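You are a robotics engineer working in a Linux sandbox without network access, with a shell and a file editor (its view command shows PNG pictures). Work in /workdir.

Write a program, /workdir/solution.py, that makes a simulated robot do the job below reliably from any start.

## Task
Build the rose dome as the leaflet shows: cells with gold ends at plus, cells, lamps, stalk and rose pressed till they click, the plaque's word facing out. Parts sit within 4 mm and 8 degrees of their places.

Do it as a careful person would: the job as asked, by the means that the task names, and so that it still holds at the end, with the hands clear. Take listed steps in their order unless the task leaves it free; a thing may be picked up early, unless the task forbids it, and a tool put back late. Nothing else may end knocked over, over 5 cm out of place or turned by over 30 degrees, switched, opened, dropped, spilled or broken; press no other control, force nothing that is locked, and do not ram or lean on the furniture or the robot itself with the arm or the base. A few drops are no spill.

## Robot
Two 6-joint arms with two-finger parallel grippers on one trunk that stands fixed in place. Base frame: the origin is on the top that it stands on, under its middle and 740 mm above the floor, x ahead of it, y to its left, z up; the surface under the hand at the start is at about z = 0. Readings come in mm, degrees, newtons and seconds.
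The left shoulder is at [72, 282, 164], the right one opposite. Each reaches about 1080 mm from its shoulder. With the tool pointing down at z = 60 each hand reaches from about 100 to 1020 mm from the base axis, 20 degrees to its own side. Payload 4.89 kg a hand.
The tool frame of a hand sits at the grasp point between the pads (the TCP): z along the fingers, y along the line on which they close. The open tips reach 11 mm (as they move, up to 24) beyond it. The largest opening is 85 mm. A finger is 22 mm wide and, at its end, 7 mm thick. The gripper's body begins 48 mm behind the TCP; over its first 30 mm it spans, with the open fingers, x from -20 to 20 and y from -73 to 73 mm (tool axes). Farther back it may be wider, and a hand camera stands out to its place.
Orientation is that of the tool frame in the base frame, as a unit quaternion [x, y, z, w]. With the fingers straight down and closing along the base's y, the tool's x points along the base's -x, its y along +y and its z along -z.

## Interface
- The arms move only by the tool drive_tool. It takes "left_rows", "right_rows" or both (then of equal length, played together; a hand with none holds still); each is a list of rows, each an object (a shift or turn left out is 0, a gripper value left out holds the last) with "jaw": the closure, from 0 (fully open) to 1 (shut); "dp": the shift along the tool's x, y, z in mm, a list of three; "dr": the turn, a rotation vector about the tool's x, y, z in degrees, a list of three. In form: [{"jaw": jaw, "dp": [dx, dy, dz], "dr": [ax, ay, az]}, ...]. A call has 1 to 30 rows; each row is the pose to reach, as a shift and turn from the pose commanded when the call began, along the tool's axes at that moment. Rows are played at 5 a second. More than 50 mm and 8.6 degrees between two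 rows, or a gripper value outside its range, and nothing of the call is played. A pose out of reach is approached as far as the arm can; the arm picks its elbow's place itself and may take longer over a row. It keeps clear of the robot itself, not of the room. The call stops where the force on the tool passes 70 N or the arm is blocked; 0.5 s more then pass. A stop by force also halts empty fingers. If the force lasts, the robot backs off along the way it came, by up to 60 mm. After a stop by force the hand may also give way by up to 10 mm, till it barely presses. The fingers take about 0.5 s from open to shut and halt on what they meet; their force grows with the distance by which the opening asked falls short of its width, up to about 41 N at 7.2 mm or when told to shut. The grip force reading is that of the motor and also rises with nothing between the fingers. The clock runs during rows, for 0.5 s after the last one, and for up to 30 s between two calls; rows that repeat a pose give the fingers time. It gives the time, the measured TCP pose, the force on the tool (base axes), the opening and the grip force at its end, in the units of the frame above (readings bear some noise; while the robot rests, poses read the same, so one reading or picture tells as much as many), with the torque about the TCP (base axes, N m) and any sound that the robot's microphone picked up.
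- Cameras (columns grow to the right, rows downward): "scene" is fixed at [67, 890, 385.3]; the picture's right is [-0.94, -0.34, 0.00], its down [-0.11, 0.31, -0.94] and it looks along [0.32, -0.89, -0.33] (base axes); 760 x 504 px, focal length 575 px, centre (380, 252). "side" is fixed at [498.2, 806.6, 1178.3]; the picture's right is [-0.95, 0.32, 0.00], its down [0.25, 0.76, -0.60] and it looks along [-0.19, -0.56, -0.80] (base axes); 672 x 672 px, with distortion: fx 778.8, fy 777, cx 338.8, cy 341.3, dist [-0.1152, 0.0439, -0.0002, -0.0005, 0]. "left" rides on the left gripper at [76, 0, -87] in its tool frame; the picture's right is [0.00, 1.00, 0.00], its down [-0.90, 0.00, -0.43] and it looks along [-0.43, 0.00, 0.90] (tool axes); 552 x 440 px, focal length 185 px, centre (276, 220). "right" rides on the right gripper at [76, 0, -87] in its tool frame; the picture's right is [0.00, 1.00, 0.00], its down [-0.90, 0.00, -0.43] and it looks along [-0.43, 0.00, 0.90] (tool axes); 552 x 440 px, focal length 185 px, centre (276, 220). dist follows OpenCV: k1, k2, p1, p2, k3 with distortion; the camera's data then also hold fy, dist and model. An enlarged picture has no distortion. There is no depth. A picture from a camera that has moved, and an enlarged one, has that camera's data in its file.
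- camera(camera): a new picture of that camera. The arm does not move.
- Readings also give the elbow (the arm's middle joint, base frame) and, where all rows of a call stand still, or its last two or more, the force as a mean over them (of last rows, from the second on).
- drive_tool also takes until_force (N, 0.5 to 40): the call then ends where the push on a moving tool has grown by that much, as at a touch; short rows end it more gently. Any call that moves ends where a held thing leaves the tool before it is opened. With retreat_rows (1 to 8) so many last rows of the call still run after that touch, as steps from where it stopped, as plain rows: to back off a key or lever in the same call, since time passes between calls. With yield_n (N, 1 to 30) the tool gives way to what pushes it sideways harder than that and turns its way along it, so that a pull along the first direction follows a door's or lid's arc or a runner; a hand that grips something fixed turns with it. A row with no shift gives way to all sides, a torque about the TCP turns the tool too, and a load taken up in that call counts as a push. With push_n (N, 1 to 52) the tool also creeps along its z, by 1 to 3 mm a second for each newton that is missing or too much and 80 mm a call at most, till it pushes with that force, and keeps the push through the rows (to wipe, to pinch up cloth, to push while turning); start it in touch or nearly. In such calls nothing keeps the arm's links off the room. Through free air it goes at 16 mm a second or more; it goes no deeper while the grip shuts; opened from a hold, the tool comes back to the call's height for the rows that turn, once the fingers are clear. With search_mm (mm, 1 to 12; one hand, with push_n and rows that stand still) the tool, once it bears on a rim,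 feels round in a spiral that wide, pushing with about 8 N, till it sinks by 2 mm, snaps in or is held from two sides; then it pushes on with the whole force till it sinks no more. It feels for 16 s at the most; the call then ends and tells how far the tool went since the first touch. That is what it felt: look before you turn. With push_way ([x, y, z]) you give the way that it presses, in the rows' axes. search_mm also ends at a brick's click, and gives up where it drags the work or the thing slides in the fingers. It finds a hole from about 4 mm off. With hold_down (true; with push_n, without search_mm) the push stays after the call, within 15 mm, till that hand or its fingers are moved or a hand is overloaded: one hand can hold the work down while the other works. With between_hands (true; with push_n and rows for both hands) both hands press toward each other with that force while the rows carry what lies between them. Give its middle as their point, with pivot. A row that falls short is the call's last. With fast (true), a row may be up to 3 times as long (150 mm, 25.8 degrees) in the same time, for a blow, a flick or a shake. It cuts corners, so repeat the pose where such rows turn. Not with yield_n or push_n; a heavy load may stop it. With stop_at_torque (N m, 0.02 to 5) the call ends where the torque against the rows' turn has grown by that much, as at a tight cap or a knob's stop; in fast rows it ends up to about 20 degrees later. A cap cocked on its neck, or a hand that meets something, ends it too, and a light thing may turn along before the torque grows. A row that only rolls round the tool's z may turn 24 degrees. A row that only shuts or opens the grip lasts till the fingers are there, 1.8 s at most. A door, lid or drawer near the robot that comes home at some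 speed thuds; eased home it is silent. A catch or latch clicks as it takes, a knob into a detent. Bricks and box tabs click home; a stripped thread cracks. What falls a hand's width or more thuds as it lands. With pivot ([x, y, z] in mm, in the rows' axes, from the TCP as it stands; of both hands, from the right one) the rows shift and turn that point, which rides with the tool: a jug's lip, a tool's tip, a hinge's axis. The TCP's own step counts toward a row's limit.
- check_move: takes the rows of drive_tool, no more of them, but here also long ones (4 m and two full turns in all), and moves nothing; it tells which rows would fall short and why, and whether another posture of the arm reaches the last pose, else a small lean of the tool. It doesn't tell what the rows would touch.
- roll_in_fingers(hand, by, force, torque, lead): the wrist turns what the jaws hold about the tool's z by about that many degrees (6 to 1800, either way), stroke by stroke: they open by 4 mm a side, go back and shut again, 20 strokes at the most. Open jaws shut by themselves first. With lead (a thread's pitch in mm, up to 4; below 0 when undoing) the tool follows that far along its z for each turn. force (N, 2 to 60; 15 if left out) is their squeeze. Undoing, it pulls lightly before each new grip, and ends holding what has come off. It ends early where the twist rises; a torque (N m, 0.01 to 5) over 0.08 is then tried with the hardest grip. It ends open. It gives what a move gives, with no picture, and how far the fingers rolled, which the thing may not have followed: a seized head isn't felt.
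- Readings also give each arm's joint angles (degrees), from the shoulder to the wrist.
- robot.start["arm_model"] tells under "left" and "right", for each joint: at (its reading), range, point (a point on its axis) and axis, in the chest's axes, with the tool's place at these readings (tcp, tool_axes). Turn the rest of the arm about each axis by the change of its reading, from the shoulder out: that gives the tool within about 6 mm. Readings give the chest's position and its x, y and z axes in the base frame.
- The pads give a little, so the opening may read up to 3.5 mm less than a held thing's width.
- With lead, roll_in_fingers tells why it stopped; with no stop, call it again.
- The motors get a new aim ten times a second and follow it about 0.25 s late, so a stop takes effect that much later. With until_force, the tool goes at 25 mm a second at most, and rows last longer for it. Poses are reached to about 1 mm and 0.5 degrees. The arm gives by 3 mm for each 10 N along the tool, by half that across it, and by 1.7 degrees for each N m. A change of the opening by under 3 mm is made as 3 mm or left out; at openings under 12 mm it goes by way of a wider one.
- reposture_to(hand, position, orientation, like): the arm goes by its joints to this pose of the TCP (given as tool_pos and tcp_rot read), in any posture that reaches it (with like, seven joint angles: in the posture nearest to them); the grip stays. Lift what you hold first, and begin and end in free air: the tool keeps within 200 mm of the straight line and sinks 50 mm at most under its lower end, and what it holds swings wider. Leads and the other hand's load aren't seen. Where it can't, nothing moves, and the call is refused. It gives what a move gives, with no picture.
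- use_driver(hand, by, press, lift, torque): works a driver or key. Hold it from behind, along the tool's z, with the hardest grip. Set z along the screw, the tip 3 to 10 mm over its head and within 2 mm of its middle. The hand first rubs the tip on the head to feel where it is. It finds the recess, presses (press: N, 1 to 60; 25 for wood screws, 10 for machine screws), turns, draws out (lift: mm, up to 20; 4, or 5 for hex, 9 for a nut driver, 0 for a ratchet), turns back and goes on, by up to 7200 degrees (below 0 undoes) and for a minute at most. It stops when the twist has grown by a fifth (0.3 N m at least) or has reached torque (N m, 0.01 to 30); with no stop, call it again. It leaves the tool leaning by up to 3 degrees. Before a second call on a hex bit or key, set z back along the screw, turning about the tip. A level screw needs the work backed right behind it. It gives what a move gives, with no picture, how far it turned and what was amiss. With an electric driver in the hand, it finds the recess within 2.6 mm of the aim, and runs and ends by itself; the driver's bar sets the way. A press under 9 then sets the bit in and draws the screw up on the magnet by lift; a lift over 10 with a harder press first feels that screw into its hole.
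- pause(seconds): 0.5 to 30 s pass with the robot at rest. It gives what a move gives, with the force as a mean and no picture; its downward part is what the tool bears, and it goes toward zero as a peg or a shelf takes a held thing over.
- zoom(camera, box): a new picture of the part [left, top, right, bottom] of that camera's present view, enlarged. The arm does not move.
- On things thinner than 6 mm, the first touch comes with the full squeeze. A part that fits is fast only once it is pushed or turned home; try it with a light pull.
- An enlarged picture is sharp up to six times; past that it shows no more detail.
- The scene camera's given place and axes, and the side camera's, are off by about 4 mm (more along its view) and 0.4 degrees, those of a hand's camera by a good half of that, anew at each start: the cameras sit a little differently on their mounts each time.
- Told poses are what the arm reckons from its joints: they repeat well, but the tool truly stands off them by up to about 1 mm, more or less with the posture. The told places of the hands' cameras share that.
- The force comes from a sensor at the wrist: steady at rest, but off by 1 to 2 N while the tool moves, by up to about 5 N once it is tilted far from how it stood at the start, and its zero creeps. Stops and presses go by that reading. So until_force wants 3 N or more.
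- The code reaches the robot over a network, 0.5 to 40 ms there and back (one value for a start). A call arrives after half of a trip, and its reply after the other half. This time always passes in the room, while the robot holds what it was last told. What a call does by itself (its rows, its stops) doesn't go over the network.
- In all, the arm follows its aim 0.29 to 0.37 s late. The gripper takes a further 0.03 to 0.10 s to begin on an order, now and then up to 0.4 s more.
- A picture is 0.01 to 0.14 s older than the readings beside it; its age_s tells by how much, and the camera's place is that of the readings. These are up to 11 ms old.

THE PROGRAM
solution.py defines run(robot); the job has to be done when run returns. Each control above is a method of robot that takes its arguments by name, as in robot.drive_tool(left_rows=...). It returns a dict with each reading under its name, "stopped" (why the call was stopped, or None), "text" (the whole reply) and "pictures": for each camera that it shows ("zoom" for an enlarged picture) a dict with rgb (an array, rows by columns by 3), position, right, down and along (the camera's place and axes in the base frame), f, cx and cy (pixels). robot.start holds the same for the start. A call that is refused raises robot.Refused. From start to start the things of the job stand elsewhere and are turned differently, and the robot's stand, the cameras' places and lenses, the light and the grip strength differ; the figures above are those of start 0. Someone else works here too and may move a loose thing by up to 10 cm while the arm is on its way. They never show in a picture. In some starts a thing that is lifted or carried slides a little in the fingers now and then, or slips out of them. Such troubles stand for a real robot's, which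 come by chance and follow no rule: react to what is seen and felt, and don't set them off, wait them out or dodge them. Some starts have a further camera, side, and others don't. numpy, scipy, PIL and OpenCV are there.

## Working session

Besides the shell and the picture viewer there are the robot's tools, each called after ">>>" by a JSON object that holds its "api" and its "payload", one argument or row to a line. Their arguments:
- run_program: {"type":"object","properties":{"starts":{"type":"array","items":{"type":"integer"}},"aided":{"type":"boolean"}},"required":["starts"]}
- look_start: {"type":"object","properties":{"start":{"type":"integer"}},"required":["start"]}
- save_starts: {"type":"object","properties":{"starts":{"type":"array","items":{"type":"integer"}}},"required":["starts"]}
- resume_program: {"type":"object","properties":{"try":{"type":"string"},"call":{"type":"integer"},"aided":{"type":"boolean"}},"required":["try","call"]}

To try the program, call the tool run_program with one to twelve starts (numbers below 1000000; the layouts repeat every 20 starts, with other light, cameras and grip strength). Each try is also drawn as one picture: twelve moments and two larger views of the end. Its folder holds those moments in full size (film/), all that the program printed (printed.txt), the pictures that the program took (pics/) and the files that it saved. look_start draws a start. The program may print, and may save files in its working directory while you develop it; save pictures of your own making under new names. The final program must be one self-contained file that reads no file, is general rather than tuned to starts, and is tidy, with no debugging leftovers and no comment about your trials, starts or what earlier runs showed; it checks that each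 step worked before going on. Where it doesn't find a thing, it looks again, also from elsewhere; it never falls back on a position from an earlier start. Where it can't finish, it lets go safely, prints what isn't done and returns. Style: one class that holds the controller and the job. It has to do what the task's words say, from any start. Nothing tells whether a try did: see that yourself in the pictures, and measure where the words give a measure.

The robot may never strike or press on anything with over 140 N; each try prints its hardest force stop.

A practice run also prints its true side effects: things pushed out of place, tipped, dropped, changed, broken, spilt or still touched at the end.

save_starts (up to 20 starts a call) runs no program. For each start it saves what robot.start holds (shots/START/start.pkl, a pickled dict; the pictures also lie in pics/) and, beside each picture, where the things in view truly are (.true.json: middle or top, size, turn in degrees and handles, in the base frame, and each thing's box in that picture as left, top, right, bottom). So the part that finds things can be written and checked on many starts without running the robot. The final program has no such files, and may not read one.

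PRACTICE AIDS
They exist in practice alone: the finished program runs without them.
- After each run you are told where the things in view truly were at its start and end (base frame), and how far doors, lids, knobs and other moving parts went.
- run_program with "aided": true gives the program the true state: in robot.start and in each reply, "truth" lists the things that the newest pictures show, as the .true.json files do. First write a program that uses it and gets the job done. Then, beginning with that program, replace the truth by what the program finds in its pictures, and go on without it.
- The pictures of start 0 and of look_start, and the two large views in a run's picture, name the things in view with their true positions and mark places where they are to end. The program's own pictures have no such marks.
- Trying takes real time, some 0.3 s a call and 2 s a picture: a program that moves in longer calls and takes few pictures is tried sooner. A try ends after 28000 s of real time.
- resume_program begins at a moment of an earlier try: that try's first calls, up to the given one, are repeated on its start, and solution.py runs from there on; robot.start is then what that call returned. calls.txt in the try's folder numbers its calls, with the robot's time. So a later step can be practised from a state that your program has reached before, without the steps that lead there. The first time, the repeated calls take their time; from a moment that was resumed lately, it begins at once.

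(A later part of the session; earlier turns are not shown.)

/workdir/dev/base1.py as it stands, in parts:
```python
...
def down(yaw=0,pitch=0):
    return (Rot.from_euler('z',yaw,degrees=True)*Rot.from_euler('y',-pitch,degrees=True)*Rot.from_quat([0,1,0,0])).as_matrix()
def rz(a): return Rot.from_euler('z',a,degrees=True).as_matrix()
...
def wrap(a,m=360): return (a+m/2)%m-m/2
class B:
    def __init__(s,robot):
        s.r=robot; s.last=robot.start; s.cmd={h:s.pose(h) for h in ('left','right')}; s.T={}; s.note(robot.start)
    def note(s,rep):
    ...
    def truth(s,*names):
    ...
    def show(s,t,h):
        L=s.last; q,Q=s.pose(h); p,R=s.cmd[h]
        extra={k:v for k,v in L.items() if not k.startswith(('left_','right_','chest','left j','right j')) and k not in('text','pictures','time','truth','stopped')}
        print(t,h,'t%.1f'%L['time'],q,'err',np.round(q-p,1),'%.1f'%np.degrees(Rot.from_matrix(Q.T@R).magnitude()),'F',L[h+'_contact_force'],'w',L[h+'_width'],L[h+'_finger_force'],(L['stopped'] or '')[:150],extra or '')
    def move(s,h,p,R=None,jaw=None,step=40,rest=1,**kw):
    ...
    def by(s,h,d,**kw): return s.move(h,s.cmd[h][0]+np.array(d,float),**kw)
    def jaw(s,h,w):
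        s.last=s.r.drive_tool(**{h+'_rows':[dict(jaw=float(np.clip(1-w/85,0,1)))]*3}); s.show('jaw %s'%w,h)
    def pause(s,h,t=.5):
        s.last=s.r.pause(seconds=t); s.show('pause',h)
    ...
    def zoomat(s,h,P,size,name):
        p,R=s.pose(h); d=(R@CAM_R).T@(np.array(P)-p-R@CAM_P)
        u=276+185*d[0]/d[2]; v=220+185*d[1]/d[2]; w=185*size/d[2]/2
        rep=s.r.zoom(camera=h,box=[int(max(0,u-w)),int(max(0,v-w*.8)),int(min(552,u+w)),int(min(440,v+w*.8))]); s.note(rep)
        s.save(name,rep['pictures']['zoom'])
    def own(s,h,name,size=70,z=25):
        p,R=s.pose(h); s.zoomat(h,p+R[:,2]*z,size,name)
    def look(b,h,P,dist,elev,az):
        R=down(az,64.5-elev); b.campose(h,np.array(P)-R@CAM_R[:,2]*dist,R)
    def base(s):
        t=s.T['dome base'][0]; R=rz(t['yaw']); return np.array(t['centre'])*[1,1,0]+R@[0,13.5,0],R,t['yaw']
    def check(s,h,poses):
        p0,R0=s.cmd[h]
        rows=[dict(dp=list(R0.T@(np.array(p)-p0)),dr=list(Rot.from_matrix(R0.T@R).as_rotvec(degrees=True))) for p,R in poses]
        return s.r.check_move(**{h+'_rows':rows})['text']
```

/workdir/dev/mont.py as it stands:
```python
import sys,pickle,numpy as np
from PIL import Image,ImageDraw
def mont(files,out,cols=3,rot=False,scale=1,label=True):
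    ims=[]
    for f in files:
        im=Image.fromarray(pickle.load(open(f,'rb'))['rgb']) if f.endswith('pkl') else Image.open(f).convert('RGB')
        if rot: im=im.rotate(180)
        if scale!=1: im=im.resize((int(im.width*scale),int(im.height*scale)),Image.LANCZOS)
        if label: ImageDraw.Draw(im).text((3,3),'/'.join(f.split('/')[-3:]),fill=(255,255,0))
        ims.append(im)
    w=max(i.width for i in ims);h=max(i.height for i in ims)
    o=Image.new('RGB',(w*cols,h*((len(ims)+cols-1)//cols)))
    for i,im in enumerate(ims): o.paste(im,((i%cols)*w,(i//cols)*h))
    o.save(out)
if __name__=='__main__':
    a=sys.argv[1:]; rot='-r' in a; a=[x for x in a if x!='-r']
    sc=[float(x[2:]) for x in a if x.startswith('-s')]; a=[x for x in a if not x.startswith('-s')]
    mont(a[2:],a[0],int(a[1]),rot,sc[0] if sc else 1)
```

```bash
cd /workdir; python3 - <<'E'
s=open('dev/base1.py').read()
s=s.replace("        print(t,h,'t%.1f'","        if not s.verbose and not extra and not L['stopped']: return\n        print(t,h[0],'t%.0f'").replace("s.r=robot;","s.r=robot; s.verbose=False;").replace("(L['stopped'] or '')[:150]","(L['stopped'] or '').replace('the force on the tool changed by as much as was asked; the commanded pose now lies on the row\\'s line, as far along as the tool got','TOUCH')[:150]")
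open('dev/base1.py','w').write(s)
E
cat dev/base1.py > solution.py; cat >> solution.py <<'E'
def run(robot):
    b=B(robot); h='left'
    o,RB,yb=b.base(); print(o)
    cells=sorted(b.T['battery cell'],key=lambda c:c['centre'][1])
    b.move('right',[400,-236,300])
    b.look('right',o+[0,0,20],260,45,yb)
    for i,(c,side) in enumerate(zip(cells,(1,-1))):
        b.verbose=False
        P=np.array(c['centre']); R=Rot.from_euler('y',14*i,degrees=True).as_matrix()@down(c['yaw']+180)
        b.move(h,[380,330,200],down(45),jaw=1-22/85)
        b.move(h,P-R[:,2]*70,R)
        b.move(h,P-R[:,2]*(24-2.5),R,step=15)
        b.jaw(h,0)
        b.by(h,[0,0,80])
        b.own(h,f'c{i}_held',90)
        S=o+RB@[0,27.6*side,0]; R=down(yb+180 if yb<0 else yb-180)
        b.move(h,[350,150,150],down(-20))
        b.move(h,S+[0,0,100],R)
        b.move(h,S+[0,0,55],R,rest=3)
        b.own(h,f'c{i}_above',110); b.verbose=True
        b.move(h,S+[0,0,28],R,step=2,until_force=6); b.pause(h)
        b.own(h,f'c{i}_touch',110); b.zoomat('right',S+[0,0,20],90,f'c{i}_touch_r'); b.truth('cell')
        if i==0:
            for k in range(4):
                b.by(h,[0,0,-2.5],step=1)
            b.truth('cell')
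        b.jaw(h,18)
        b.by(h,[0,0,40],step=10)
        b.own(h,f'c{i}_rel',110,45); b.truth('cell','base')
        b.jaw(h,0)
        b.move(h,S+[0,0,25],R,step=2,until_force=6); b.pause(h)
        for k in range(7):
            b.by(h,[0,0,-2],step=1)
            if b.last['left_contact_force'][2]>35: break
        b.move(h,S+[0,0,100],R)
        b.own(h,f'c{i}_end',110,65); b.truth('cell','base')
        b.move(h,[350,150,150],down(-20))
E
```

```text
(no output)
```

>>> {"api": "run_program", "payload": {
  "starts": [7],
  "aided": true
}}

```text
start 7: the program ran to its end; ended at 98 s after 74 calls; force stops 1, the hardest at 74 N; side effects: none; picture: runs/009_start7/film.png
truly, at the start (base frame, mm): dome base middle [306.0, 0.0, 15.0], turned 58.0 degrees; moss deck middle [489.0, 360.0, 17.0], turned 158.0 degrees; rose leaf collar middle [310.0, -313.0, 17.0], turned -112.0 degrees; brass plaque middle [249.0, -309.0, 22.0], turned -90.0 degrees; clear dome middle [440.0, -249.0, 88.0], turned -109.0 degrees; battery cell middle [251.0, 335.0, 15.0], turned -90.0 degrees; battery cell middle [251.0, 245.0, 15.0], turned -90.0 degrees; lamp plug middle [312.0, 202.0, 15.0], turned -164.0 degrees; lamp plug middle [512.0, 214.0, 15.0], turned -105.0 degrees; rose stalk middle [329.0, -195.0, 48.0], turned -90.0 degrees; velvet rose head middle [217.0, -189.0, 35.0], turned 111.0 degrees; rose dome leaflet middle [635.0, 5.0, 133.0], turned -90.0 degrees; rose dome parts board middle [360.0, 290.0, 10.0], turned -90.0 degrees; rose dome trimmings board middle [354.0, -270.0, 11.0], turned -90.0 degrees
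truly, at the end (base frame, mm): dome base middle [299.0, 4.0, 15.0], turned 56.0 degrees; moss deck middle [489.0, 360.0, 17.0], turned 158.0 degrees; rose leaf collar middle [310.0, -313.0, 17.0], turned -112.0 degrees; brass plaque middle [249.0, -309.0, 22.0], turned -90.0 degrees; clear dome middle [440.0, -249.0, 88.0], turned -109.0 degrees; battery cell middle [318.0, -9.0, 20.0], turned 56.0 degrees; battery cell middle [264.0, 27.0, 13.0], turned 57.0 degrees; lamp plug middle [312.0, 202.0, 15.0], turned -164.0 degrees; lamp plug middle [512.0, 214.0, 15.0], turned -105.0 degrees; rose stalk middle [329.0, -195.0, 48.0], turned -90.0 degrees; velvet rose head middle [217.0, -189.0, 35.0], turned 111.0 degrees; rose dome parts board middle [360.0, 290.0, 10.0], turned -90.0 degrees; rose dome trimmings board middle [354.0, -270.0, 11.0], turned -90.0 degrees; rose dome leaflet middle [635.0, 5.0, 133.0], turned -90.0 degrees
, -0.1, 0.5] w 14.0 32.7  
  TRUTH battery cell [([318.0, -6.0, 27.0], 58.0, 7, [18.0, 36.0]), ([264.0, 27.0, 13.0], 57.0, 2, [6.0, 21.0])]
jaw 18 l t76 [317.2  -7.2  48.6] err [-0.8  0.3  0.4] 0.2 F [0.5, 0.3, 0.6] w 18.0 0.0  
move l t78 [317.2  -7.2  88.4] err [-0.8  0.3  0.2] 0.2 F [0.6, 0.5, -0.2] w 18.0 0.2  
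  TRUTH battery cell [([319.0, -8.0, 23.0], 59.0, 21, [11.0, 36.0]), ([264.0, 27.0, 13.0], 57.0, 2, [6.0, 21.0])]
  TRUTH dome base [([299.0, 4.0, 15.0], 56.0, 0, [0.0, 30.0])]
jaw 0 l t79 [317.2  -7.2  88.4] err [-0.8  0.3  0.2] 0.2 F [0.5, -0.1, -0.2] w 0.0 25.3  
move l t83 [317.7  -7.2  57.1] err [-0.3  0.3  0.5] 0.2 F [1.1, 0.3, 0.8] w 0.0 26.5  
move l t84 [317.8  -7.4  56.1] err [-0.2  0.1  0. ] 0.2 F [0.6, -0.3, 1.5] w 0.0 25.7 stopped in row 4 (left hand): TOUCH {'stopped in row 4 (left hand)': "the force on the tool changed by as much as was asked; the commanded pose now lies on the row's line, as far along as the tool got"}
pause l t85 [317.8  -7.4  56.1] err [-0.2  0.1  0. ] 0.2 F [0.8, -0.4, 1.5] w 0.0 25.7  
move l t87 [318.1  -7.5  55.8] err [ 0.1 -0.   1.7] 0.2 F [0.2, 0.4, 5.7] w 0.0 22.1  
move l t88 [318.   -7.5  55.7] err [ 0.  -0.   3.6] 0.4 F [-1.0, -1.1, 10.4] w 0.0 21.9  
move l t89 [318.   -7.5  55.7] err [ 0.  -0.   5.6] 0.4 F [-2.1, -0.5, 15.7] w 0.0 22.0  
move l t90 [318.   -7.6  55.6] err [ 0.  -0.1  7.5] 0.5 F [-2.8, 0.8, 20.9] w 0.0 21.9  
move l t92 [318.2  -7.7  55.3] err [ 0.2 -0.2  9.2] 0.6 F [-4.4, 1.6, 26.4] w 0.0 21.6  
move l t93 [317.8  -7.5  51. ] err [0. 0. 0.] 0.0 F [0.1, 0.1, 2.0] w 0.0 22.5 stopped in row 3 (left hand): the force on the tool passed its limit at 74 N (the readings are from after the stop); the commanded pose is now the mea {'stops so far': '1, the hardest at 74 N', 'stopped in row 3 (left hand)': 'the force on the tool passed its limit at 74 N (the readings are from after the stop); the commanded pose is now the measured one'}
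move l t94 [318.2  -7.7  50.8] err [ 0.4 -0.2  1.8] 0.1 F [-0.1, 1.1, 5.1] w 0.0 22.4  {'stops so far': '1, the hardest at 74 N'}
move l t95 [317.7  -7.4 100. ] err [-0.3  0.1  0. ] 0.2 F [0.9, -0.3, -0.2] w 0.0 25.7  {'stops so far': '1, the hardest at 74 N'}
  TRUTH battery cell [([318.0, -9.0, 20.0], 56.0, 34, [10.0, 30.0]), ([264.0, 27.0, 13.0], 57.0, 2, [6.0, 21.0])]
  TRUTH dome base [([299.0, 4.0, 15.0], 56.0, 0, [0.0, 30.0])]
move l t98 [349.8 150.1 150.1] err [-0.2  0.1  0.1] 0.3 F [0.6, -0.2, 0.3] w 0.0 25.6  {'stops so far': '1, the hardest at 74 N'}
```

```bash
cd /workdir; R=$(ls -d runs/* | tail -1); head -32 $R/printed.txt | cut -c1-260 | grep -v '^$'; python3 dev/mont.py pics/m.png 4 -s0.75 $R/c?_{held,above,touch,touch_r,rel,end}.pkl
```

```text
[294.5513507    7.15391007   0.        ]
move l t25 [270.9  21.8  40. ] err [-0.2  0.   0. ] 0.2 F [1.0, 0.2, -0.5] w 14.0 31.6 stopped in row 10 (left hand): TOUCH {'stopped in row 10 (left hand)': "the force on the tool changed by as much as was asked; the commanded pose now lies on the row's line,
pause l t26 [270.9  21.8  40. ] err [-0.2  0.   0. ] 0.2 F [0.5, -0.1, -0.6] w 14.0 31.2  
  TRUTH battery cell [([251.0, 335.0, 15.0], -90.0, 11, [7.0, 23.0]), ([271.0, 22.0, 18.0], 58.0, 11, [10.0, 27.0])]
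move l t27 [270.9  21.8  40. ] err [-0.2  0.   2.5] 0.2 F [-1.0, 1.3, 5.9] w 14.0 31.7  
move l t29 [270.8  21.8  38.8] err [-0.3  0.   3.8] 0.2 F [-1.4, 2.0, 9.4] w 14.0 32.3  
move l t30 [271.   21.8  35.7] err [-0.1  0.   3.2] 0.2 F [-1.1, 1.5, 6.2] w 14.0 32.1  {'heard': 'snap'}
move l t31 [270.4  21.8  35.2] err [-0.7  0.   5.2] 0.2 F [-1.9, 3.0, 11.4] w 14.0 31.1  
  TRUTH battery cell [([251.0, 335.0, 15.0], -90.0, 11, [7.0, 23.0]), ([271.0, 22.0, 13.0], 58.0, 11, [5.0, 22.0])]
jaw 18 l t33 [270.4  22.5  35.1] err [-0.7  0.7  5.1] 0.2 F [-1.7, 1.8, 1.3] w 16.6 0.0  
move l t35 [271.4  22.2  70.7] err [0.3 0.4 0.7] 0.2 F [0.6, 0.3, -0.7] w 18.0 0.2  
  TRUTH battery cell [([251.0, 335.0, 15.0], -90.0, 11, [7.0, 23.0]), ([264.0, 27.0, 13.0], 57.0, 0, [6.0, 20.0])]
  TRUTH dome base [([298.0, 4.0, 15.0], 56.0, 0, [0.0, 30.0])]
jaw 0 l t36 [271.4  22.3  70.6] err [0.3 0.5 0.6] 0.2 F [0.7, 0.5, -0.5] w 0.0 25.6  
move l t40 [270.   22.5  44.1] err [-1.1  0.7  0. ] 0.2 F [0.9, 0.1, 0.0] w 0.0 25.8 stopped in row 16 (left hand): TOUCH {'stopped in row 16 (left hand)': "the force on the tool changed by as much as was asked; the commanded pose now lies on the row's line, a
pause l t41 [270.5  22.2  44.5] err [-0.6  0.4  0.4] 0.2 F [-2.4, 1.3, 1.9] w 0.0 25.5  
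move l t42 [270.1  22.4  43.6] err [-1.   0.6  1.5] 0.2 F [-1.6, 1.5, 3.1] w 0.0 25.4  
move l t44 [270.3  22.3  43.3] err [-0.8  0.5  3.2] 0.2 F [-4.8, 1.5, 8.4] w 0.0 26.1  
move l t45 [270.3  22.3  43.3] err [-0.8  0.5  5.2] 0.3 F [-5.8, 2.8, 14.2] w 0.0 25.7  
move l t46 [270.2  22.3  43.2] err [-0.9  0.5  7.1] 0.2 F [-7.4, 3.5, 19.4] w 0.0 25.7  
move l t47 [270.3  22.3  43.2] err [-0.8  0.5  9.1] 0.2 F [-8.3, 4.5, 25.5] w 0.0 25.4  
move l t48 [270.2  22.3  43.1] err [-0.9  0.5 11. ] 0.3 F [-9.7, 6.1, 31.2] w 0.0 25.9  
move l t50 [270.2  22.3  43.1] err [-0.9  0.5 13. ] 0.3 F [-11.3, 7.6, 36.6] w 0.0 26.5  
move l t51 [270.4  22.1 100.1] err [-0.7  0.3  0.1] 0.3 F [0.8, -0.3, 0.2] w 0.0 26.3  
  TRUTH battery cell [([251.0, 335.0, 15.0], -90.0, 11, [7.0, 23.0]), ([264.0, 27.0, 13.0], 57.0, 2, [6.0, 20.0])]
  TRUTH dome base [([299.0, 4.0, 15.0], 56.0, 0, [0.0, 30.0])]
move l t54 [350.2 149.9 150.6] err [ 0.2 -0.1  0.6] 0.4 F [0.4, 0.3, 0.1] w 0.0 25.7  
move l t74 [318.1  -6.8  48.2] err [0.1 0.7 0. ] 0.2 F [0.6, -0.1, 0.6] w 14.0 32.3 stopped in row 6 (left hand): TOUCH {'stopped in row 6 (left hand)': "the force on the tool changed by as much as was asked; the commanded pose now lies on the row's line, as f
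pause l t75 [318.1  -6.9  48.4] err [0.1 0.6 0.2] 0.2 F [0.4, -0.1, 0.5] w 14.0 32.7  
  TRUTH battery cell [([318.0, -6.0, 27.0], 58.0, 7, [18.0, 36.0]), ([264.0, 27.0, 13.0], 57.0, 2, [6.0, 21.0])]
jaw 18 l t76 [317.2  -7.2  48.6] err [-0.8  0.3  0.4] 0.2 F [0.5, 0.3, 0.6] w 18.0 0.0  
move l t78 [317.2  -7.2  88.4] err [-0.8  0.3  0.2] 0.2 F [0.6, 0.5, -0.2] w 18.0 0.2  
```

View /workdir/pics/m.png

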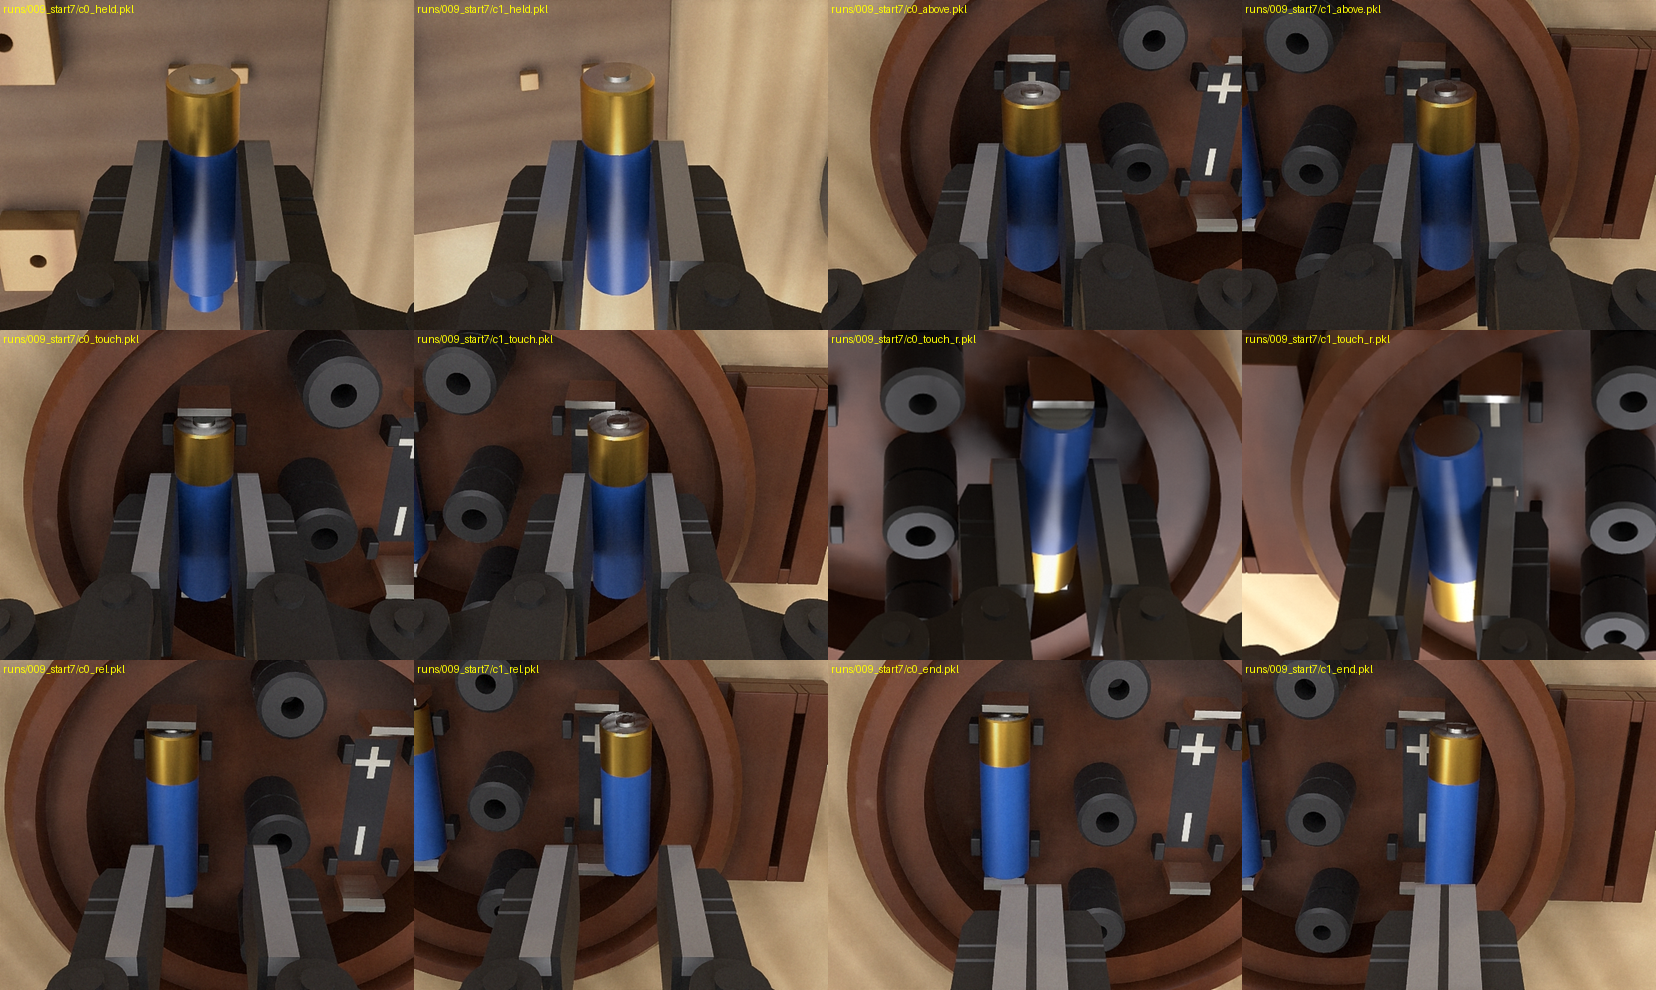

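```bash
cd /workdir; python3 - <<'E'
s=open('dev/base1.py').read()
s=s.replace("'left j','right j'","'left j','right j','stop'")
s+='''    def press(s,h,fmax=30,d=2,n=12):
        for k in range(n):
            s.by(h,[0,0,-d],step=1)
            if 'heard' in s.last or s.last[h+'_contact_force'][2]>fmax: break
'''
open('dev/base1.py','w').write(s)
E
cat dev/base1.py > solution.py; cat >> solution.py <<'E'
def run(robot):
    b=B(robot); h='left'
    o,RB,yb=b.base(); print(o)
    cells=sorted(b.T['battery cell'],key=lambda c:c['centre'][1]); deck=b.T['moss deck'][0]; lamps=sorted(b.T['lamp plug'],key=lambda c:c['centre'][0])
    b.move('right',[400,-236,300])
    b.look('right',o+[0,0,20],260,35,90)
    for i,(c,side) in enumerate(zip(cells,(1,-1))):
        b.verbose=False
        P=np.array(c['centre']); R=Rot.from_euler('y',14*i,degrees=True).as_matrix()@down(c['yaw']+180)
        b.move(h,[380,330,200],down(45),jaw=1-22/85)
        b.move(h,P-R[:,2]*70,R)
        b.move(h,P-R[:,2]*(24-2.),R,step=15)
        b.jaw(h,0)
        b.by(h,[0,0,80])
        S=o+RB@[0,27.6*side,0]; R=down(yb+180 if yb<0 else yb-180)
        b.move(h,[350,150,150],down(-20))
        b.move(h,S+[0,0,100],R)
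        b.move(h,S+[0,0,55],R,rest=3)
        b.move(h,S+[0,0,28],R,step=2,until_force=6); b.verbose=True
        b.press(h); b.by(h,[0,0,3])
        b.jaw(h,15)
        b.by(h,[0,0,40],step=10)
        b.truth('cell','base'); o,RB,yb=b.base(); b.verbose=False
        b.move(h,[350,150,150],down(-20))
    P=np.array(deck['centre']); R=down(wrap(deck['yaw'],180))
    b.move(h,P+[0,0,100],R,jaw=1-50/85); b.move(h,[P[0],P[1],15+23],step=15); b.verbose=True; b.jaw(h,0); b.verbose=False; b.by(h,[0,0,70]); b.own(h,'a_deck_held',160)
    R=down(wrap(yb,180)); b.move(h,o+[0,0,110],R); b.move(h,o+[0,0,70],rest=3); b.own(h,'b_deck_above',160); b.verbose=True
    b.move(h,o+[0,0,40],step=2,until_force=5); b.jaw(h,45); b.verbose=False; b.by(h,[0,0,60]); b.own(h,'c_deck_placed',160,70); b.truth('deck','base'); o,RB,yb=b.base()
    for i,(l,side) in enumerate(zip(lamps,(-1,1))):
        az=l['yaw']+90; a=rz(az)[:,0]; body=np.array(l['centre'])-2.5*a
        R=down(az,45)@rz(180)
        print('lamp az',az)
        tip=body+2*a+Z*1.8; p=tip-24*R[:,2]
        b.move(h,[380,250,200],down(-60 if wrap(az+180)<0 else 60),jaw=1-26/85)
        print(b.check(h,[(p+[0,0,50],R),(p,R)]))
        b.move(h,p+[0,0,50],R); b.own(h,f'd{i}_0lamp_pre',90,50); b.verbose=True; b.move(h,p,step=4,until_force=4); b.jaw(h,0); b.verbose=False; b.by(h,[0,0,80]); b.own(h,f'd{i}_1lamp_held',60)
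        b.truth('lamp')
        S=o+RB@[36*side,0,28]; R2=down(-60,45)
        rel=R2@R.T; print('pin now',rel@a)
        p2=S+[0,0,7]+rel@(p-body)
        b.move(h,[350,200,200],down(-60),); b.move(h,p2+[0,0,50],R2); b.move(h,p2+[0,0,14],rest=3)
        b.own(h,f'd{i}_2lamp_above',70); b.zoomat('right',S+[0,0,10],70,f'd{i}_3lamp_above_r'); b.truth('lamp'); print('S',S); b.verbose=True
        b.move(h,p2,step=1,until_force=4); b.pause(h); b.truth('lamp')
        b.press(h,15,1.5,6); b.truth('lamp'); b.zoomat('right',S+[0,0,10],70,f'd{i}_4lamp_in_r')
        b.jaw(h,26); b.verbose=False; b.move(h,b.cmd[h][0]-R2[:,2]*40); b.truth('lamp')
        b.move(h,S+[0,0,70],down(-60),jaw=1); b.verbose=True
        b.move(h,S+[0,0,30],step=2,until_force=4); b.press(h,25); b.verbose=False
        b.move(h,S+[0,0,100]); b.truth('lamp','base'); o,RB,yb=b.base()
        break
E
```

```text
(no output)
```

>>> {"api": "run_program", "payload": {
  "starts": [7],
  "aided": true
}}

```text
start 7: the program ran to its end; ended at 133 s after 89 calls; force stops 0; side effects: none; picture: runs/010_start7/film.png
truly, at the start (base frame, mm): dome base middle [306.0, 0.0, 15.0], turned 58.0 degrees; moss deck middle [489.0, 360.0, 17.0], turned 158.0 degrees; rose leaf collar middle [310.0, -313.0, 17.0], turned -112.0 degrees; brass plaque middle [249.0, -309.0, 22.0], turned -90.0 degrees; clear dome middle [440.0, -249.0, 88.0], turned -109.0 degrees; battery cell middle [251.0, 335.0, 15.0], turned -90.0 degrees; battery cell middle [251.0, 245.0, 15.0], turned -90.0 degrees; lamp plug middle [312.0, 202.0, 15.0], turned -164.0 degrees; lamp plug middle [512.0, 214.0, 15.0], turned -105.0 degrees; rose stalk middle [329.0, -195.0, 48.0], turned -90.0 degrees; velvet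 rose head middle [217.0, -189.0, 35.0], turned 111.0 degrees; rose dome leaflet middle [635.0, 5.0, 133.0], turned -90.0 degrees; rose dome parts board middle [360.0, 290.0, 10.0], turned -90.0 degrees; rose dome trimmings board middle [354.0, -270.0, 11.0], turned -90.0 degrees
truly, at the end (base frame, mm): dome base middle [311.0, 7.0, 15.0], turned 56.0 degrees; moss deck middle [301.0, 15.0, 33.0], turned -126.0 degrees; rose leaf collar middle [310.0, -313.0, 17.0], turned -112.0 degrees; brass plaque middle [249.0, -309.0, 22.0], turned -90.0 degrees; clear dome middle [440.0, -249.0, 88.0], turned -109.0 degrees; battery cell middle [323.0, -1.0, 14.0], turned 56.0 degrees; battery cell middle [277.0, 30.0, 14.0], turned 56.0 degrees; lamp plug middle [312.0, 202.0, 15.0], turned -164.0 degrees; lamp plug middle [596.0, 302.0, 7.0], turned 46.0 degrees; rose stalk middle [329.0, -195.0, 48.0], turned -90.0 degrees; velvet rose head middle [217.0, -189.0, 35.0], turned 111.0 degrees; rose dome trimmings board middle [354.0, -270.0, 11.0], turned -90.0 degrees; rose dome parts board middle [360.0, 290.0, 10.0], turned -90.0 degrees; rose dome leaflet middle [635.0, 5.0, 133.0], turned -90.0 degrees
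 0.] 0.0 F [1.1, -0.2, 0.7] w 25.6 0.0  {'left hand out of reach, approached as far as the arm can': "row 2 (row 2: the arm would meet the robot's body; short by 7.0 mm and 0.0 degrees)"}
jaw 0 l t93 [314.9 222.2  94.5] err [ 0.   0.  -0.1] 0.0 F [1.0, -0.1, 0.3] w 0.0 26.3  
  TRUTH lamp plug [([312.0, 202.0, 15.0], -164.0, 90, [8.0, 22.0]), ([596.0, 302.0, 7.0], 46.0, 90, [0.0, 15.0])]
pin now [ 5.34916921e-17  1.50970644e-16 -1.00000000e+00]
  TRUTH lamp plug [([312.0, 202.0, 15.0], -164.0, 90, [8.0, 22.0]), ([596.0, 302.0, 7.0], 46.0, 90, [0.0, 15.0])]
S [274.07094207 -20.83951347  28.        ]
move l t107 [264.3  -4.7  52.8] err [-0.4 -0.1  0. ] 0.3 F [1.9, 0.0, 1.5] w 0.0 26.0 stopped in row 16 (left hand): TOUCH 
pause l t108 [264.3  -4.7  52.8] err [-0.4 -0.1  0. ] 0.2 F [1.8, 0.1, 0.8] w 0.0 25.2  
  TRUTH lamp plug [([312.0, 202.0, 15.0], -164.0, 90, [8.0, 22.0]), ([596.0, 302.0, 7.0], 46.0, 90, [0.0, 15.0])]
move l t109 [264.4  -4.7  52.8] err [-0.3 -0.1  1.5] 0.4 F [1.6, -0.1, 3.1] w 0.0 25.6  
move l t110 [264.3  -4.6  52.7] err [-0.4 -0.   2.9] 0.5 F [1.4, 0.3, 8.3] w 0.0 25.8  
move l t112 [264.3  -4.5  52.6] err [-0.4  0.1  4.3] 0.6 F [1.2, 0.4, 11.2] w 0.0 25.5  
move l t113 [264.2  -4.5  52.5] err [-0.5  0.1  5.7] 0.9 F [1.1, 0.2, 17.2] w 0.0 26.2  
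  TRUTH lamp plug [([312.0, 202.0, 15.0], -164.0, 90, [8.0, 22.0]), ([596.0, 302.0, 7.0], 46.0, 90, [0.0, 15.0])]
jaw 26 l t115 [263.6  -4.7  52.8] err [-1.1 -0.1  6. ] 1.0 F [-0.2, -1.5, 1.1] w 25.6 0.0  
  TRUTH lamp plug [([312.0, 202.0, 15.0], -164.0, 90, [8.0, 22.0]), ([596.0, 302.0, 7.0], 46.0, 90, [0.0, 15.0])]
move l t123 [273.8 -20.9  57.7] err [-0.3 -0.1 -0.3] 0.3 F [0.2, -0.3, 0.4] w 0.0 25.8  
move l t124 [273.8 -20.8  55.6] err [-0.3  0.  -0.4] 0.3 F [0.1, 0.0, 0.6] w 0.0 25.4  
move l t125 [274.4 -21.1  54. ] err [ 0.3 -0.3  0. ] 0.3 F [0.3, -0.5, 1.5] w 0.0 26.0  
move l t126 [274.4 -21.1  53.9] err [ 0.3 -0.3  1.9] 0.4 F [-0.5, 0.6, 5.7] w 0.0 25.6  
move l t128 [274.4 -21.1  53.9] err [ 0.3 -0.3  3.9] 0.4 F [-1.5, 2.1, 11.1] w 0.0 25.7  
move l t129 [274.4 -21.1  53.9] err [ 0.3 -0.3  5.9] 0.4 F [-2.6, 2.9, 16.7] w 0.0 25.6  
move l t130 [274.4 -21.1  53.9] err [ 0.3 -0.3  7.9] 0.3 F [-3.5, 4.8, 22.2] w 0.0 25.8  
move l t131 [274.4 -21.1  53.9] err [ 0.3 -0.3  9.9] 0.3 F [-4.5, 5.6, 27.4] w 0.0 25.3  
  TRUTH lamp plug [([312.0, 202.0, 15.0], -164.0, 90, [8.0, 22.0]), ([596.0, 302.0, 7.0], 46.0, 90, [0.0, 15.0])]
  TRUTH dome base [([311.0, 7.0, 15.0], 56.0, 0, [0.0, 30.0])]
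```

```bash
cd /workdir; R=$(ls -d runs/* | tail -1); head -46 $R/printed.txt | cut -c1-200 | grep -v '^$'; python3 dev/mont.py pics/m.png 4 -s0.75 $R/*.pkl
```

```text
[294.5513507    7.15391007   0.        ]
move l t25 [270.9  21.9  41.6] err [-0.2  0.1  0. ] 0.4 F [0.9, -0.4, -0.4] w 14.0 31.6 stopped in row 10 (left hand): TOUCH 
move l t26 [270.9  21.9  41.6] err [-0.2  0.1  2. ] 0.4 F [-0.2, 0.8, 3.2] w 14.0 32.0  
move l t28 [270.9  21.9  41.6] err [-0.2  0.1  4. ] 0.4 F [-1.2, 1.9, 8.7] w 14.0 31.6  
move l t29 [271.   22.1  38. ] err [-0.1  0.3  2.4] 0.3 F [-1.7, 1.8, 6.0] w 14.0 31.9  
move l t30 [271.   22.1  37.6] err [-0.1  0.3  4. ] 0.3 F [-2.0, 2.3, 9.1] w 14.0 31.9  {'heard': 'snap'}
move l t31 [271.   22.1  37.5] err [-0.1  0.3  0.9] 0.3 F [-0.5, 1.2, 3.3] w 14.0 32.0  
jaw 15 l t32 [271.9  21.4  37.9] err [ 0.8 -0.4  1.3] 0.1 F [1.0, 0.3, 3.1] w 14.0 0.7  
move l t34 [270.8  22.2  76.8] err [-0.3  0.4  0.2] 0.4 F [0.5, 0.4, -0.6] w 13.7 0.3  
  TRUTH battery cell [([251.0, 335.0, 15.0], -90.0, 11, [7.0, 23.0]), ([271.0, 23.0, 14.0], 58.0, 20, [5.0, 23.0])]
  TRUTH dome base [([307.0, 0.0, 15.0], 58.0, 0, [0.0, 30.0])]
move l t57 [318.7  -7.9  41.5] err [-0.3 -0.4  0. ] 0.3 F [0.7, -0.5, -0.6] w 13.7 31.9 stopped in row 10 (left hand): TOUCH 
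move l t59 [318.7  -7.7  41.5] err [-0.3 -0.2  2. ] 0.3 F [0.6, -2.6, 2.5] w 13.7 31.8  
move l t60 [318.7  -7.8  41.5] err [-0.3 -0.3  4. ] 0.3 F [-0.9, 1.1, 8.3] w 13.7 32.2  
move l t61 [318.9  -7.8  38.6] err [-0.1 -0.3  3.1] 0.1 F [-0.2, 0.8, 5.9] w 13.7 31.9  
move l t62 [318.9  -7.6  37.5] err [-0.1 -0.1  4. ] 0.3 F [0.3, -1.6, 8.2] w 13.7 31.4  {'heard': 'snap'}
move l t63 [318.9  -7.7  37.5] err [-0.1 -0.2  1. ] 0.3 F [0.7, -0.2, 1.0] w 13.7 31.7  
jaw 15 l t64 [317.9  -6.6  38.1] err [-1.1  0.9  1.6] 0.3 F [-2.4, 2.4, 2.4] w 14.0 1.4  
move l t66 [318.4  -7.   77. ] err [-0.6  0.5  0.5] 0.3 F [0.0, -0.1, 0.0] w 13.7 0.1  
  TRUTH battery cell [([318.0, -6.0, 14.0], 58.0, 4, [6.0, 22.0]), ([270.0, 24.0, 14.0], 58.0, 20, [5.0, 23.0])]
  TRUTH dome base [([305.0, 2.0, 15.0], 57.0, 0, [0.0, 30.0])]
jaw 0 l t75 [489.  359.7  38.7] err [ 0.  -0.3  0.7] 0.2 F [0.5, -0.4, 0.3] w 30.2 31.0  
move l t84 [293.1   9.7  54.5] err [-0.6  0.3  0. ] 0.1 F [0.5, -0.4, 1.6] w 30.2 31.4 stopped in row 10 (left hand): TOUCH 
jaw 45 l t85 [293.1   9.7  54.5] err [-0.6  0.3  0. ] 0.1 F [0.3, -0.1, 0.8] w 44.6 0.1  
  TRUTH moss deck [([293.0, 10.0, 33.0], -123.0, 0, [24.0, 42.0])]
  TRUTH dome base [([305.0, 2.0, 15.0], 57.0, 0, [0.0, 30.0])]
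lamp az -74.0
left hand would fall short: row 1, 2 (row 1: the arm would meet the robot's body; short by 14.0 mm and 6.0 degrees; another posture of the arm reaches the last pose)
move l t91 [314.9 222.2  95.7] err [0. 0. 0.] 0.0 F [1.5, -0.5, 0.4] w 25.6 0.0  {'left hand out of reach, approached as far as the arm can': "row 8 (row 8: the arm would meet the robot's body; short 
move l t92 [314.9 222.2  94.6] err [0. 0. 0.] 0.0 F [1.1, -0.2, 0.7] w 25.6 0.0  {'left hand out of reach, approached as far as the arm can': "row 2 (row 2: the arm would meet the robot's body; short 
jaw 0 l t93 [314.9 222.2  94.5] err [ 0.   0.  -0.1] 0.0 F [1.0, -0.1, 0.3] w 0.0 26.3  
  TRUTH lamp plug [([312.0, 202.0, 15.0], -164.0, 90, [8.0, 22.0]), ([596.0, 302.0, 7.0], 46.0, 90, [0.0, 15.0])]
pin now [ 5.34916921e-17  1.50970644e-16 -1.00000000e+00]
  TRUTH lamp plug [([312.0, 202.0, 15.0], -164.0, 90, [8.0, 22.0]), ([596.0, 302.0, 7.0], 46.0, 90, [0.0, 15.0])]
S [274.07094207 -20.83951347  28.        ]
move l t107 [264.3  -4.7  52.8] err [-0.4 -0.1  0. ] 0.3 F [1.9, 0.0, 1.5] w 0.0 26.0 stopped in row 16 (left hand): TOUCH 
pause l t108 [264.3  -4.7  52.8] err [-0.4 -0.1  0. ] 0.2 F [1.8, 0.1, 0.8] w 0.0 25.2  
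  TRUTH lamp plug [([312.0, 202.0, 15.0], -164.0, 90, [8.0, 22.0]), ([596.0, 302.0, 7.0], 46.0, 90, [0.0, 15.0])]
move l t109 [264.4  -4.7  52.8] err [-0.3 -0.1  1.5] 0.4 F [1.6, -0.1, 3.1] w 0.0 25.6  
move l t110 [264.3  -4.6  52.7] err [-0.4 -0.   2.9] 0.5 F [1.4, 0.3, 8.3] w 0.0 25.8  
move l t112 [264.3  -4.5  52.6] err [-0.4  0.1  4.3] 0.6 F [1.2, 0.4, 11.2] w 0.0 25.5  
move l t113 [264.2  -4.5  52.5] err [-0.5  0.1  5.7] 0.9 F [1.1, 0.2, 17.2] w 0.0 26.2  
  TRUTH lamp plug [([312.0, 202.0, 15.0], -164.0, 90, [8.0, 22.0]), ([596.0, 302.0, 7.0], 46.0, 90, [0.0, 15.0])]
jaw 26 l t115 [263.6  -4.7  52.8] err [-1.1 -0.1  6. ] 1.0 F [-0.2, -1.5, 1.1] w 25.6 0.0  
  TRUTH lamp plug [([312.0, 202.0, 15.0], -164.0, 90, [8.0, 22.0]), ([596.0, 302.0, 7.0], 46.0, 90, [0.0, 15.0])]
move l t123 [273.8 -20.9  57.7] err [-0.3 -0.1 -0.3] 0.3 F [0.2, -0.3, 0.4] w 0.0 25.8  
```

View /workdir/pics/m.png

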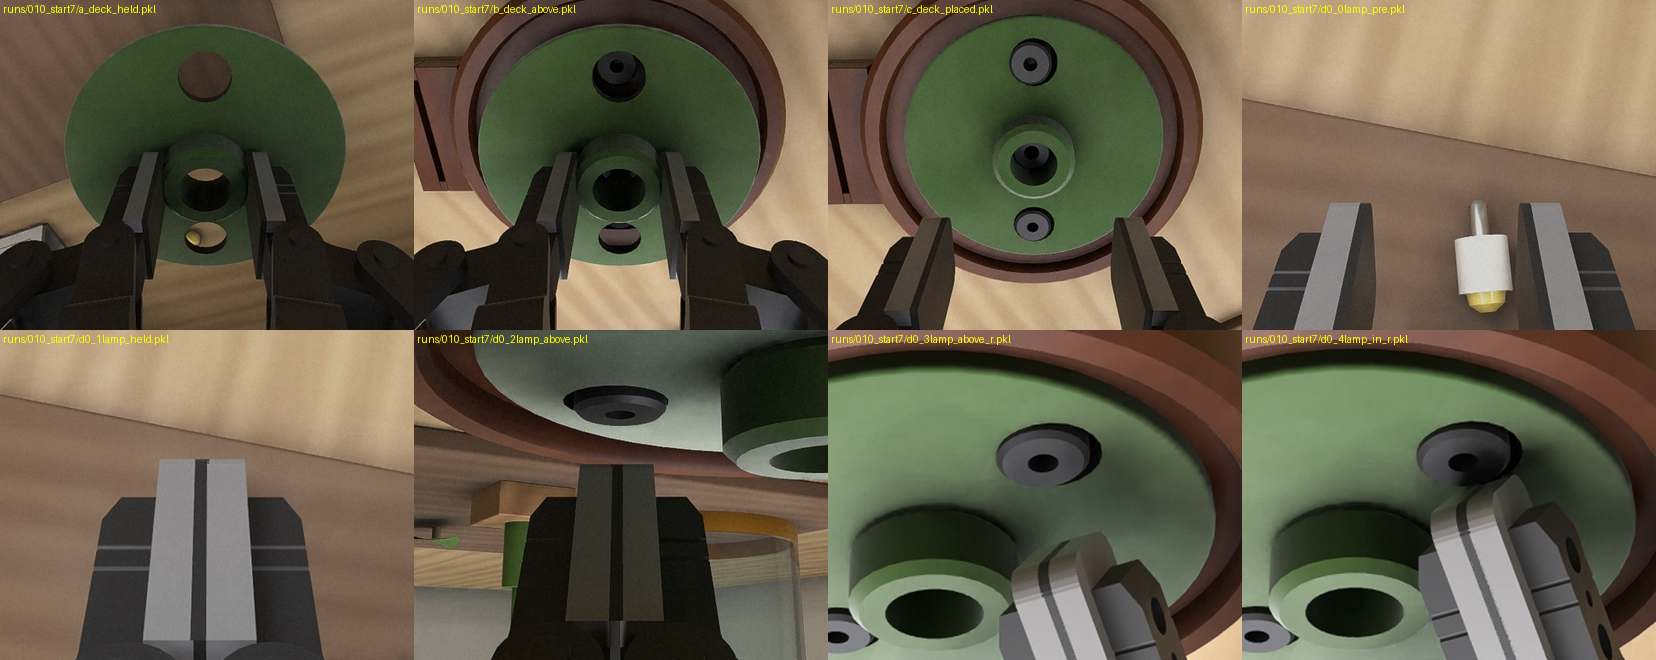

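```bash
cd /workdir; awk '$2>83 && $2<92' runs/010_start7/calls.txt; cat dev/base1.py > solution.py; cat >> solution.py <<'E'
def run(robot):
    b=B(robot); h='right'
    b.move('left',[450,450,350],down(0)); b.move(h,[350,-100,250],down(0),jaw=1-26/85)
    b.truth('lamp','base','stalk','collar','rose h','plaque','clear'); o,RB,yb=b.base()
    l=dict(centre=[312,202,15],yaw=-164); side=1
    az=l['yaw']+90; a=rz(az)[:,0]; body=np.array(l['centre'])-2.5*a
    al=50
    R=down(az,al)@rz(180)
    tip=body+1*a+Z*(11*np.sin(np.radians(al))-6); p=tip-24*R[:,2]
    b.move(h,[330,100,200],down(80))
    print(b.check(h,[(p+[0,0,50],R),(p,R)]))
    i=0
    b.move(h,p+[0,0,50],R); b.verbose=True; b.move(h,p,step=4,until_force=4); b.jaw(h,0); b.verbose=False;b.own(h,f'd{i}_0lamp_grip',60); b.by(h,[0,0,80]); b.own(h,f'd{i}_1lamp_held',60)
    b.truth('lamp')
    S=o+RB@[36*side,0,30]; R2=down(-110,90-al)
    rel=R2@R.T; print('pin now',rel@a)
    p2=S+[0,0,7]+rel@(p-body)
    b.move(h,[330,100,200],down(0),); b.move(h,p2+[0,0,50],R2); b.move(h,p2+[0,0,14],rest=3)
    b.look('left',S,250,30,-30)
    b.own(h,f'd{i}_2lamp_above',70); b.zoomat('left',S+[0,0,10],70,f'd{i}_3lamp_above_r'); b.truth('lamp'); print('S',S); b.verbose=True
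    b.move(h,p2,step=1,until_force=4); b.pause(h); b.truth('lamp')
    b.press(h,25,1.5,10); b.truth('lamp'); b.zoomat('left',S+[0,0,10],70,f'd{i}_4lamp_in_r')
    b.by(h,[0,0,3]);b.jaw(h,22); b.verbose=False; b.move(h,b.cmd[h][0]-R2[:,2]*40); b.truth('lamp'); b.zoomat('left',S+[0,0,10],70,f'd{i}_5lamp_in_r')
    b.move('left',[450,450,350],down(0)); b.move(h,[330,-100,200],down(0)); b.truth('base')
E
```

```text
47 83.6 s drive_tool
48 85.0 s drive_tool
49 86.2 s drive_tool
50 86.2 s zoom
51 86.2 s camera
52 88.5 s drive_tool
53 88.5 s check_move
54 90.7 s drive_tool
55 90.7 s zoom
56 91.8 s drive_tool
```

>>> {"api": "resume_program", "payload": {
  "try": "runs/010_start7",
  "call": 51,
  "aided": true
}}

```text
start 7: the program ran to its end; ended at 141 s after 42 calls; force stops 0; side effects: none; picture: runs/011_start7/film.png
truly, at the start (base frame, mm): dome base middle [306.0, 0.0, 15.0], turned 58.0 degrees; moss deck middle [489.0, 360.0, 17.0], turned 158.0 degrees; rose leaf collar middle [310.0, -313.0, 17.0], turned -112.0 degrees; brass plaque middle [249.0, -309.0, 22.0], turned -90.0 degrees; clear dome middle [440.0, -249.0, 88.0], turned -109.0 degrees; battery cell middle [251.0, 335.0, 15.0], turned -90.0 degrees; battery cell middle [251.0, 245.0, 15.0], turned -90.0 degrees; lamp plug middle [312.0, 202.0, 15.0], turned -164.0 degrees; lamp plug middle [512.0, 214.0, 15.0], turned -105.0 degrees; rose stalk middle [329.0, -195.0, 48.0], turned -90.0 degrees; velvet rose head middle [217.0, -189.0, 35.0], turned 111.0 degrees; rose dome leaflet middle [635.0, 5.0, 133.0], turned -90.0 degrees; rose dome parts board middle [360.0, 290.0, 10.0], turned -90.0 degrees; rose dome trimmings board middle [354.0, -270.0, 11.0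], turned -90.0 degrees
truly, at the end (base frame, mm): dome base middle [306.0, 2.0, 15.0], turned 57.0 degrees; moss deck middle [293.0, 10.0, 33.0], turned -123.0 degrees; rose leaf collar middle [310.0, -313.0, 17.0], turned -112.0 degrees; brass plaque middle [249.0, -309.0, 22.0], turned -90.0 degrees; clear dome middle [440.0, -249.0, 88.0], turned -109.0 degrees; battery cell middle [318.0, -6.0, 14.0], turned 58.0 degrees; battery cell middle [271.0, 24.0, 14.0], turned 58.0 degrees; lamp plug middle [314.0, 40.0, 35.0], turned -3.0 degrees; lamp plug middle [596.0, 302.0, 7.0], turned 46.0 degrees; rose stalk middle [329.0, -195.0, 48.0], turned -90.0 degrees; velvet rose head middle [217.0, -189.0, 35.0], turned 111.0 degrees; rose dome trimmings board middle [354.0, -270.0, 11.0], turned -90.0 degrees; rose dome leaflet middle [635.0, 5.0, 133.0], turned -90.0 degrees; rose dome parts board middle [360.0, 290.0, 10.0], turned -90.0 degrees
RUTH lamp plug [([312.0, 203.0, 96.0], -166.0, 90, [89.0, 103.0]), ([596.0, 302.0, 7.0], 46.0, 90, [0.0, 15.0])]
pin now [ 2.99882195e-16  1.28736258e-16 -1.00000000e+00]
move l t115 [359.9 306.1 261.5] err [0. 0. 0.] 0.0 F [1.3, 0.6, 0.2] w 44.6 0.0  {'left hand out of reach, approached as far as the arm can': 'row 5 (row 5: the arm would meet the other arm; short by 9.0 mm and 1.0 degrees)'}
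  TRUTH lamp plug [([314.0, 39.0, 50.0], -1.0, 2, [35.0, 64.0]), ([596.0, 302.0, 7.0], 46.0, 90, [0.0, 15.0])]
S [313.28495259  39.54476742  30.        ]
move r t118 [319.4  56.2  61.2] err [ 0.  -0.1  0. ] 0.2 F [-0.5, -1.8, -0.2] w 14.0 32.0 stopped in row 11 (right hand): TOUCH 
pause r t119 [319.4  56.2  61.2] err [ 0.  -0.1  0. ] 0.2 F [-0.4, -1.9, -0.5] w 14.0 31.7  
  TRUTH lamp plug [([314.0, 40.0, 42.0], -1.0, 1, [28.0, 57.0]), ([596.0, 302.0, 7.0], 46.0, 90, [0.0, 15.0])]
move r t120 [319.4  56.2  61.2] err [ 0.  -0.1  1.5] 0.2 F [-0.6, -2.1, 2.3] w 14.0 32.1  
move r t121 [319.4  56.3  60.7] err [ 0.  -0.   2.5] 0.4 F [-0.7, -2.6, 4.9] w 14.0 31.7  
move r t123 [319.4  56.2  59.3] err [ 0.  -0.1  2.6] 0.5 F [-0.7, -2.8, 6.5] w 14.0 32.0  
move r t124 [319.4  56.2  58.7] err [ 0.  -0.1  3.5] 0.5 F [-0.9, -3.0, 8.9] w 14.0 31.4  
move r t125 [319.5  56.3  58.6] err [ 0.1 -0.   4.9] 0.5 F [-0.9, -2.9, 11.2] w 14.0 31.8  
move r t126 [319.4  56.2  57.9] err [ 0.  -0.1  5.7] 0.6 F [-1.6, -3.6, 14.6] w 14.0 31.6  
move r t128 [319.4  56.2  57.4] err [ 0.  -0.1  6.7] 0.9 F [-1.5, -4.2, 18.0] w 14.0 31.6  
move r t129 [319.7  56.7  56.9] err [0.3 0.4 7.7] 0.9 F [-1.7, -4.6, 20.7] w 14.0 32.3  
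move r t130 [319.7  56.7  54.5] err [0.3 0.4 6.8] 0.7 F [-1.9, -4.5, 18.6] w 13.7 31.8  
move r t131 [319.8  56.7  53.4] err [0.4 0.4 7.2] 0.7 F [-1.5, -5.1, 20.4] w 13.7 31.4  {'heard': 'snap'}
  TRUTH lamp plug [([314.0, 40.0, 35.0], -3.0, 3, [20.0, 50.0]), ([596.0, 302.0, 7.0], 46.0, 90, [0.0, 15.0])]
move r t132 [319.8  56.7  53.5] err [0.4 0.4 4.3] 0.5 F [-0.5, -3.8, 11.7] w 13.7 31.7  
jaw 22 r t134 [319.8  56.6  53.5] err [0.4 0.3 4.3] 0.4 F [0.9, -1.6, -0.3] w 22.3 0.0  
move r t135 [321.8  63.   58.7] err [0. 0. 0.] 0.0 F [0.2, -1.8, -1.0] w 22.3 0.1  {'right hand out of reach, approached as far as the arm can': 'row 1 (row 1: the arm would meet the other arm; short by 9.0 mm and 0.0 degrees)'}
  TRUTH lamp plug [([314.0, 40.0, 35.0], -3.0, 3, [20.0, 50.0]), ([596.0, 302.0, 7.0], 46.0, 90, [0.0, 15.0])]
  TRUTH dome base [([306.0, 2.0, 15.0], 57.0, 0, [0.0, 30.0])]
```

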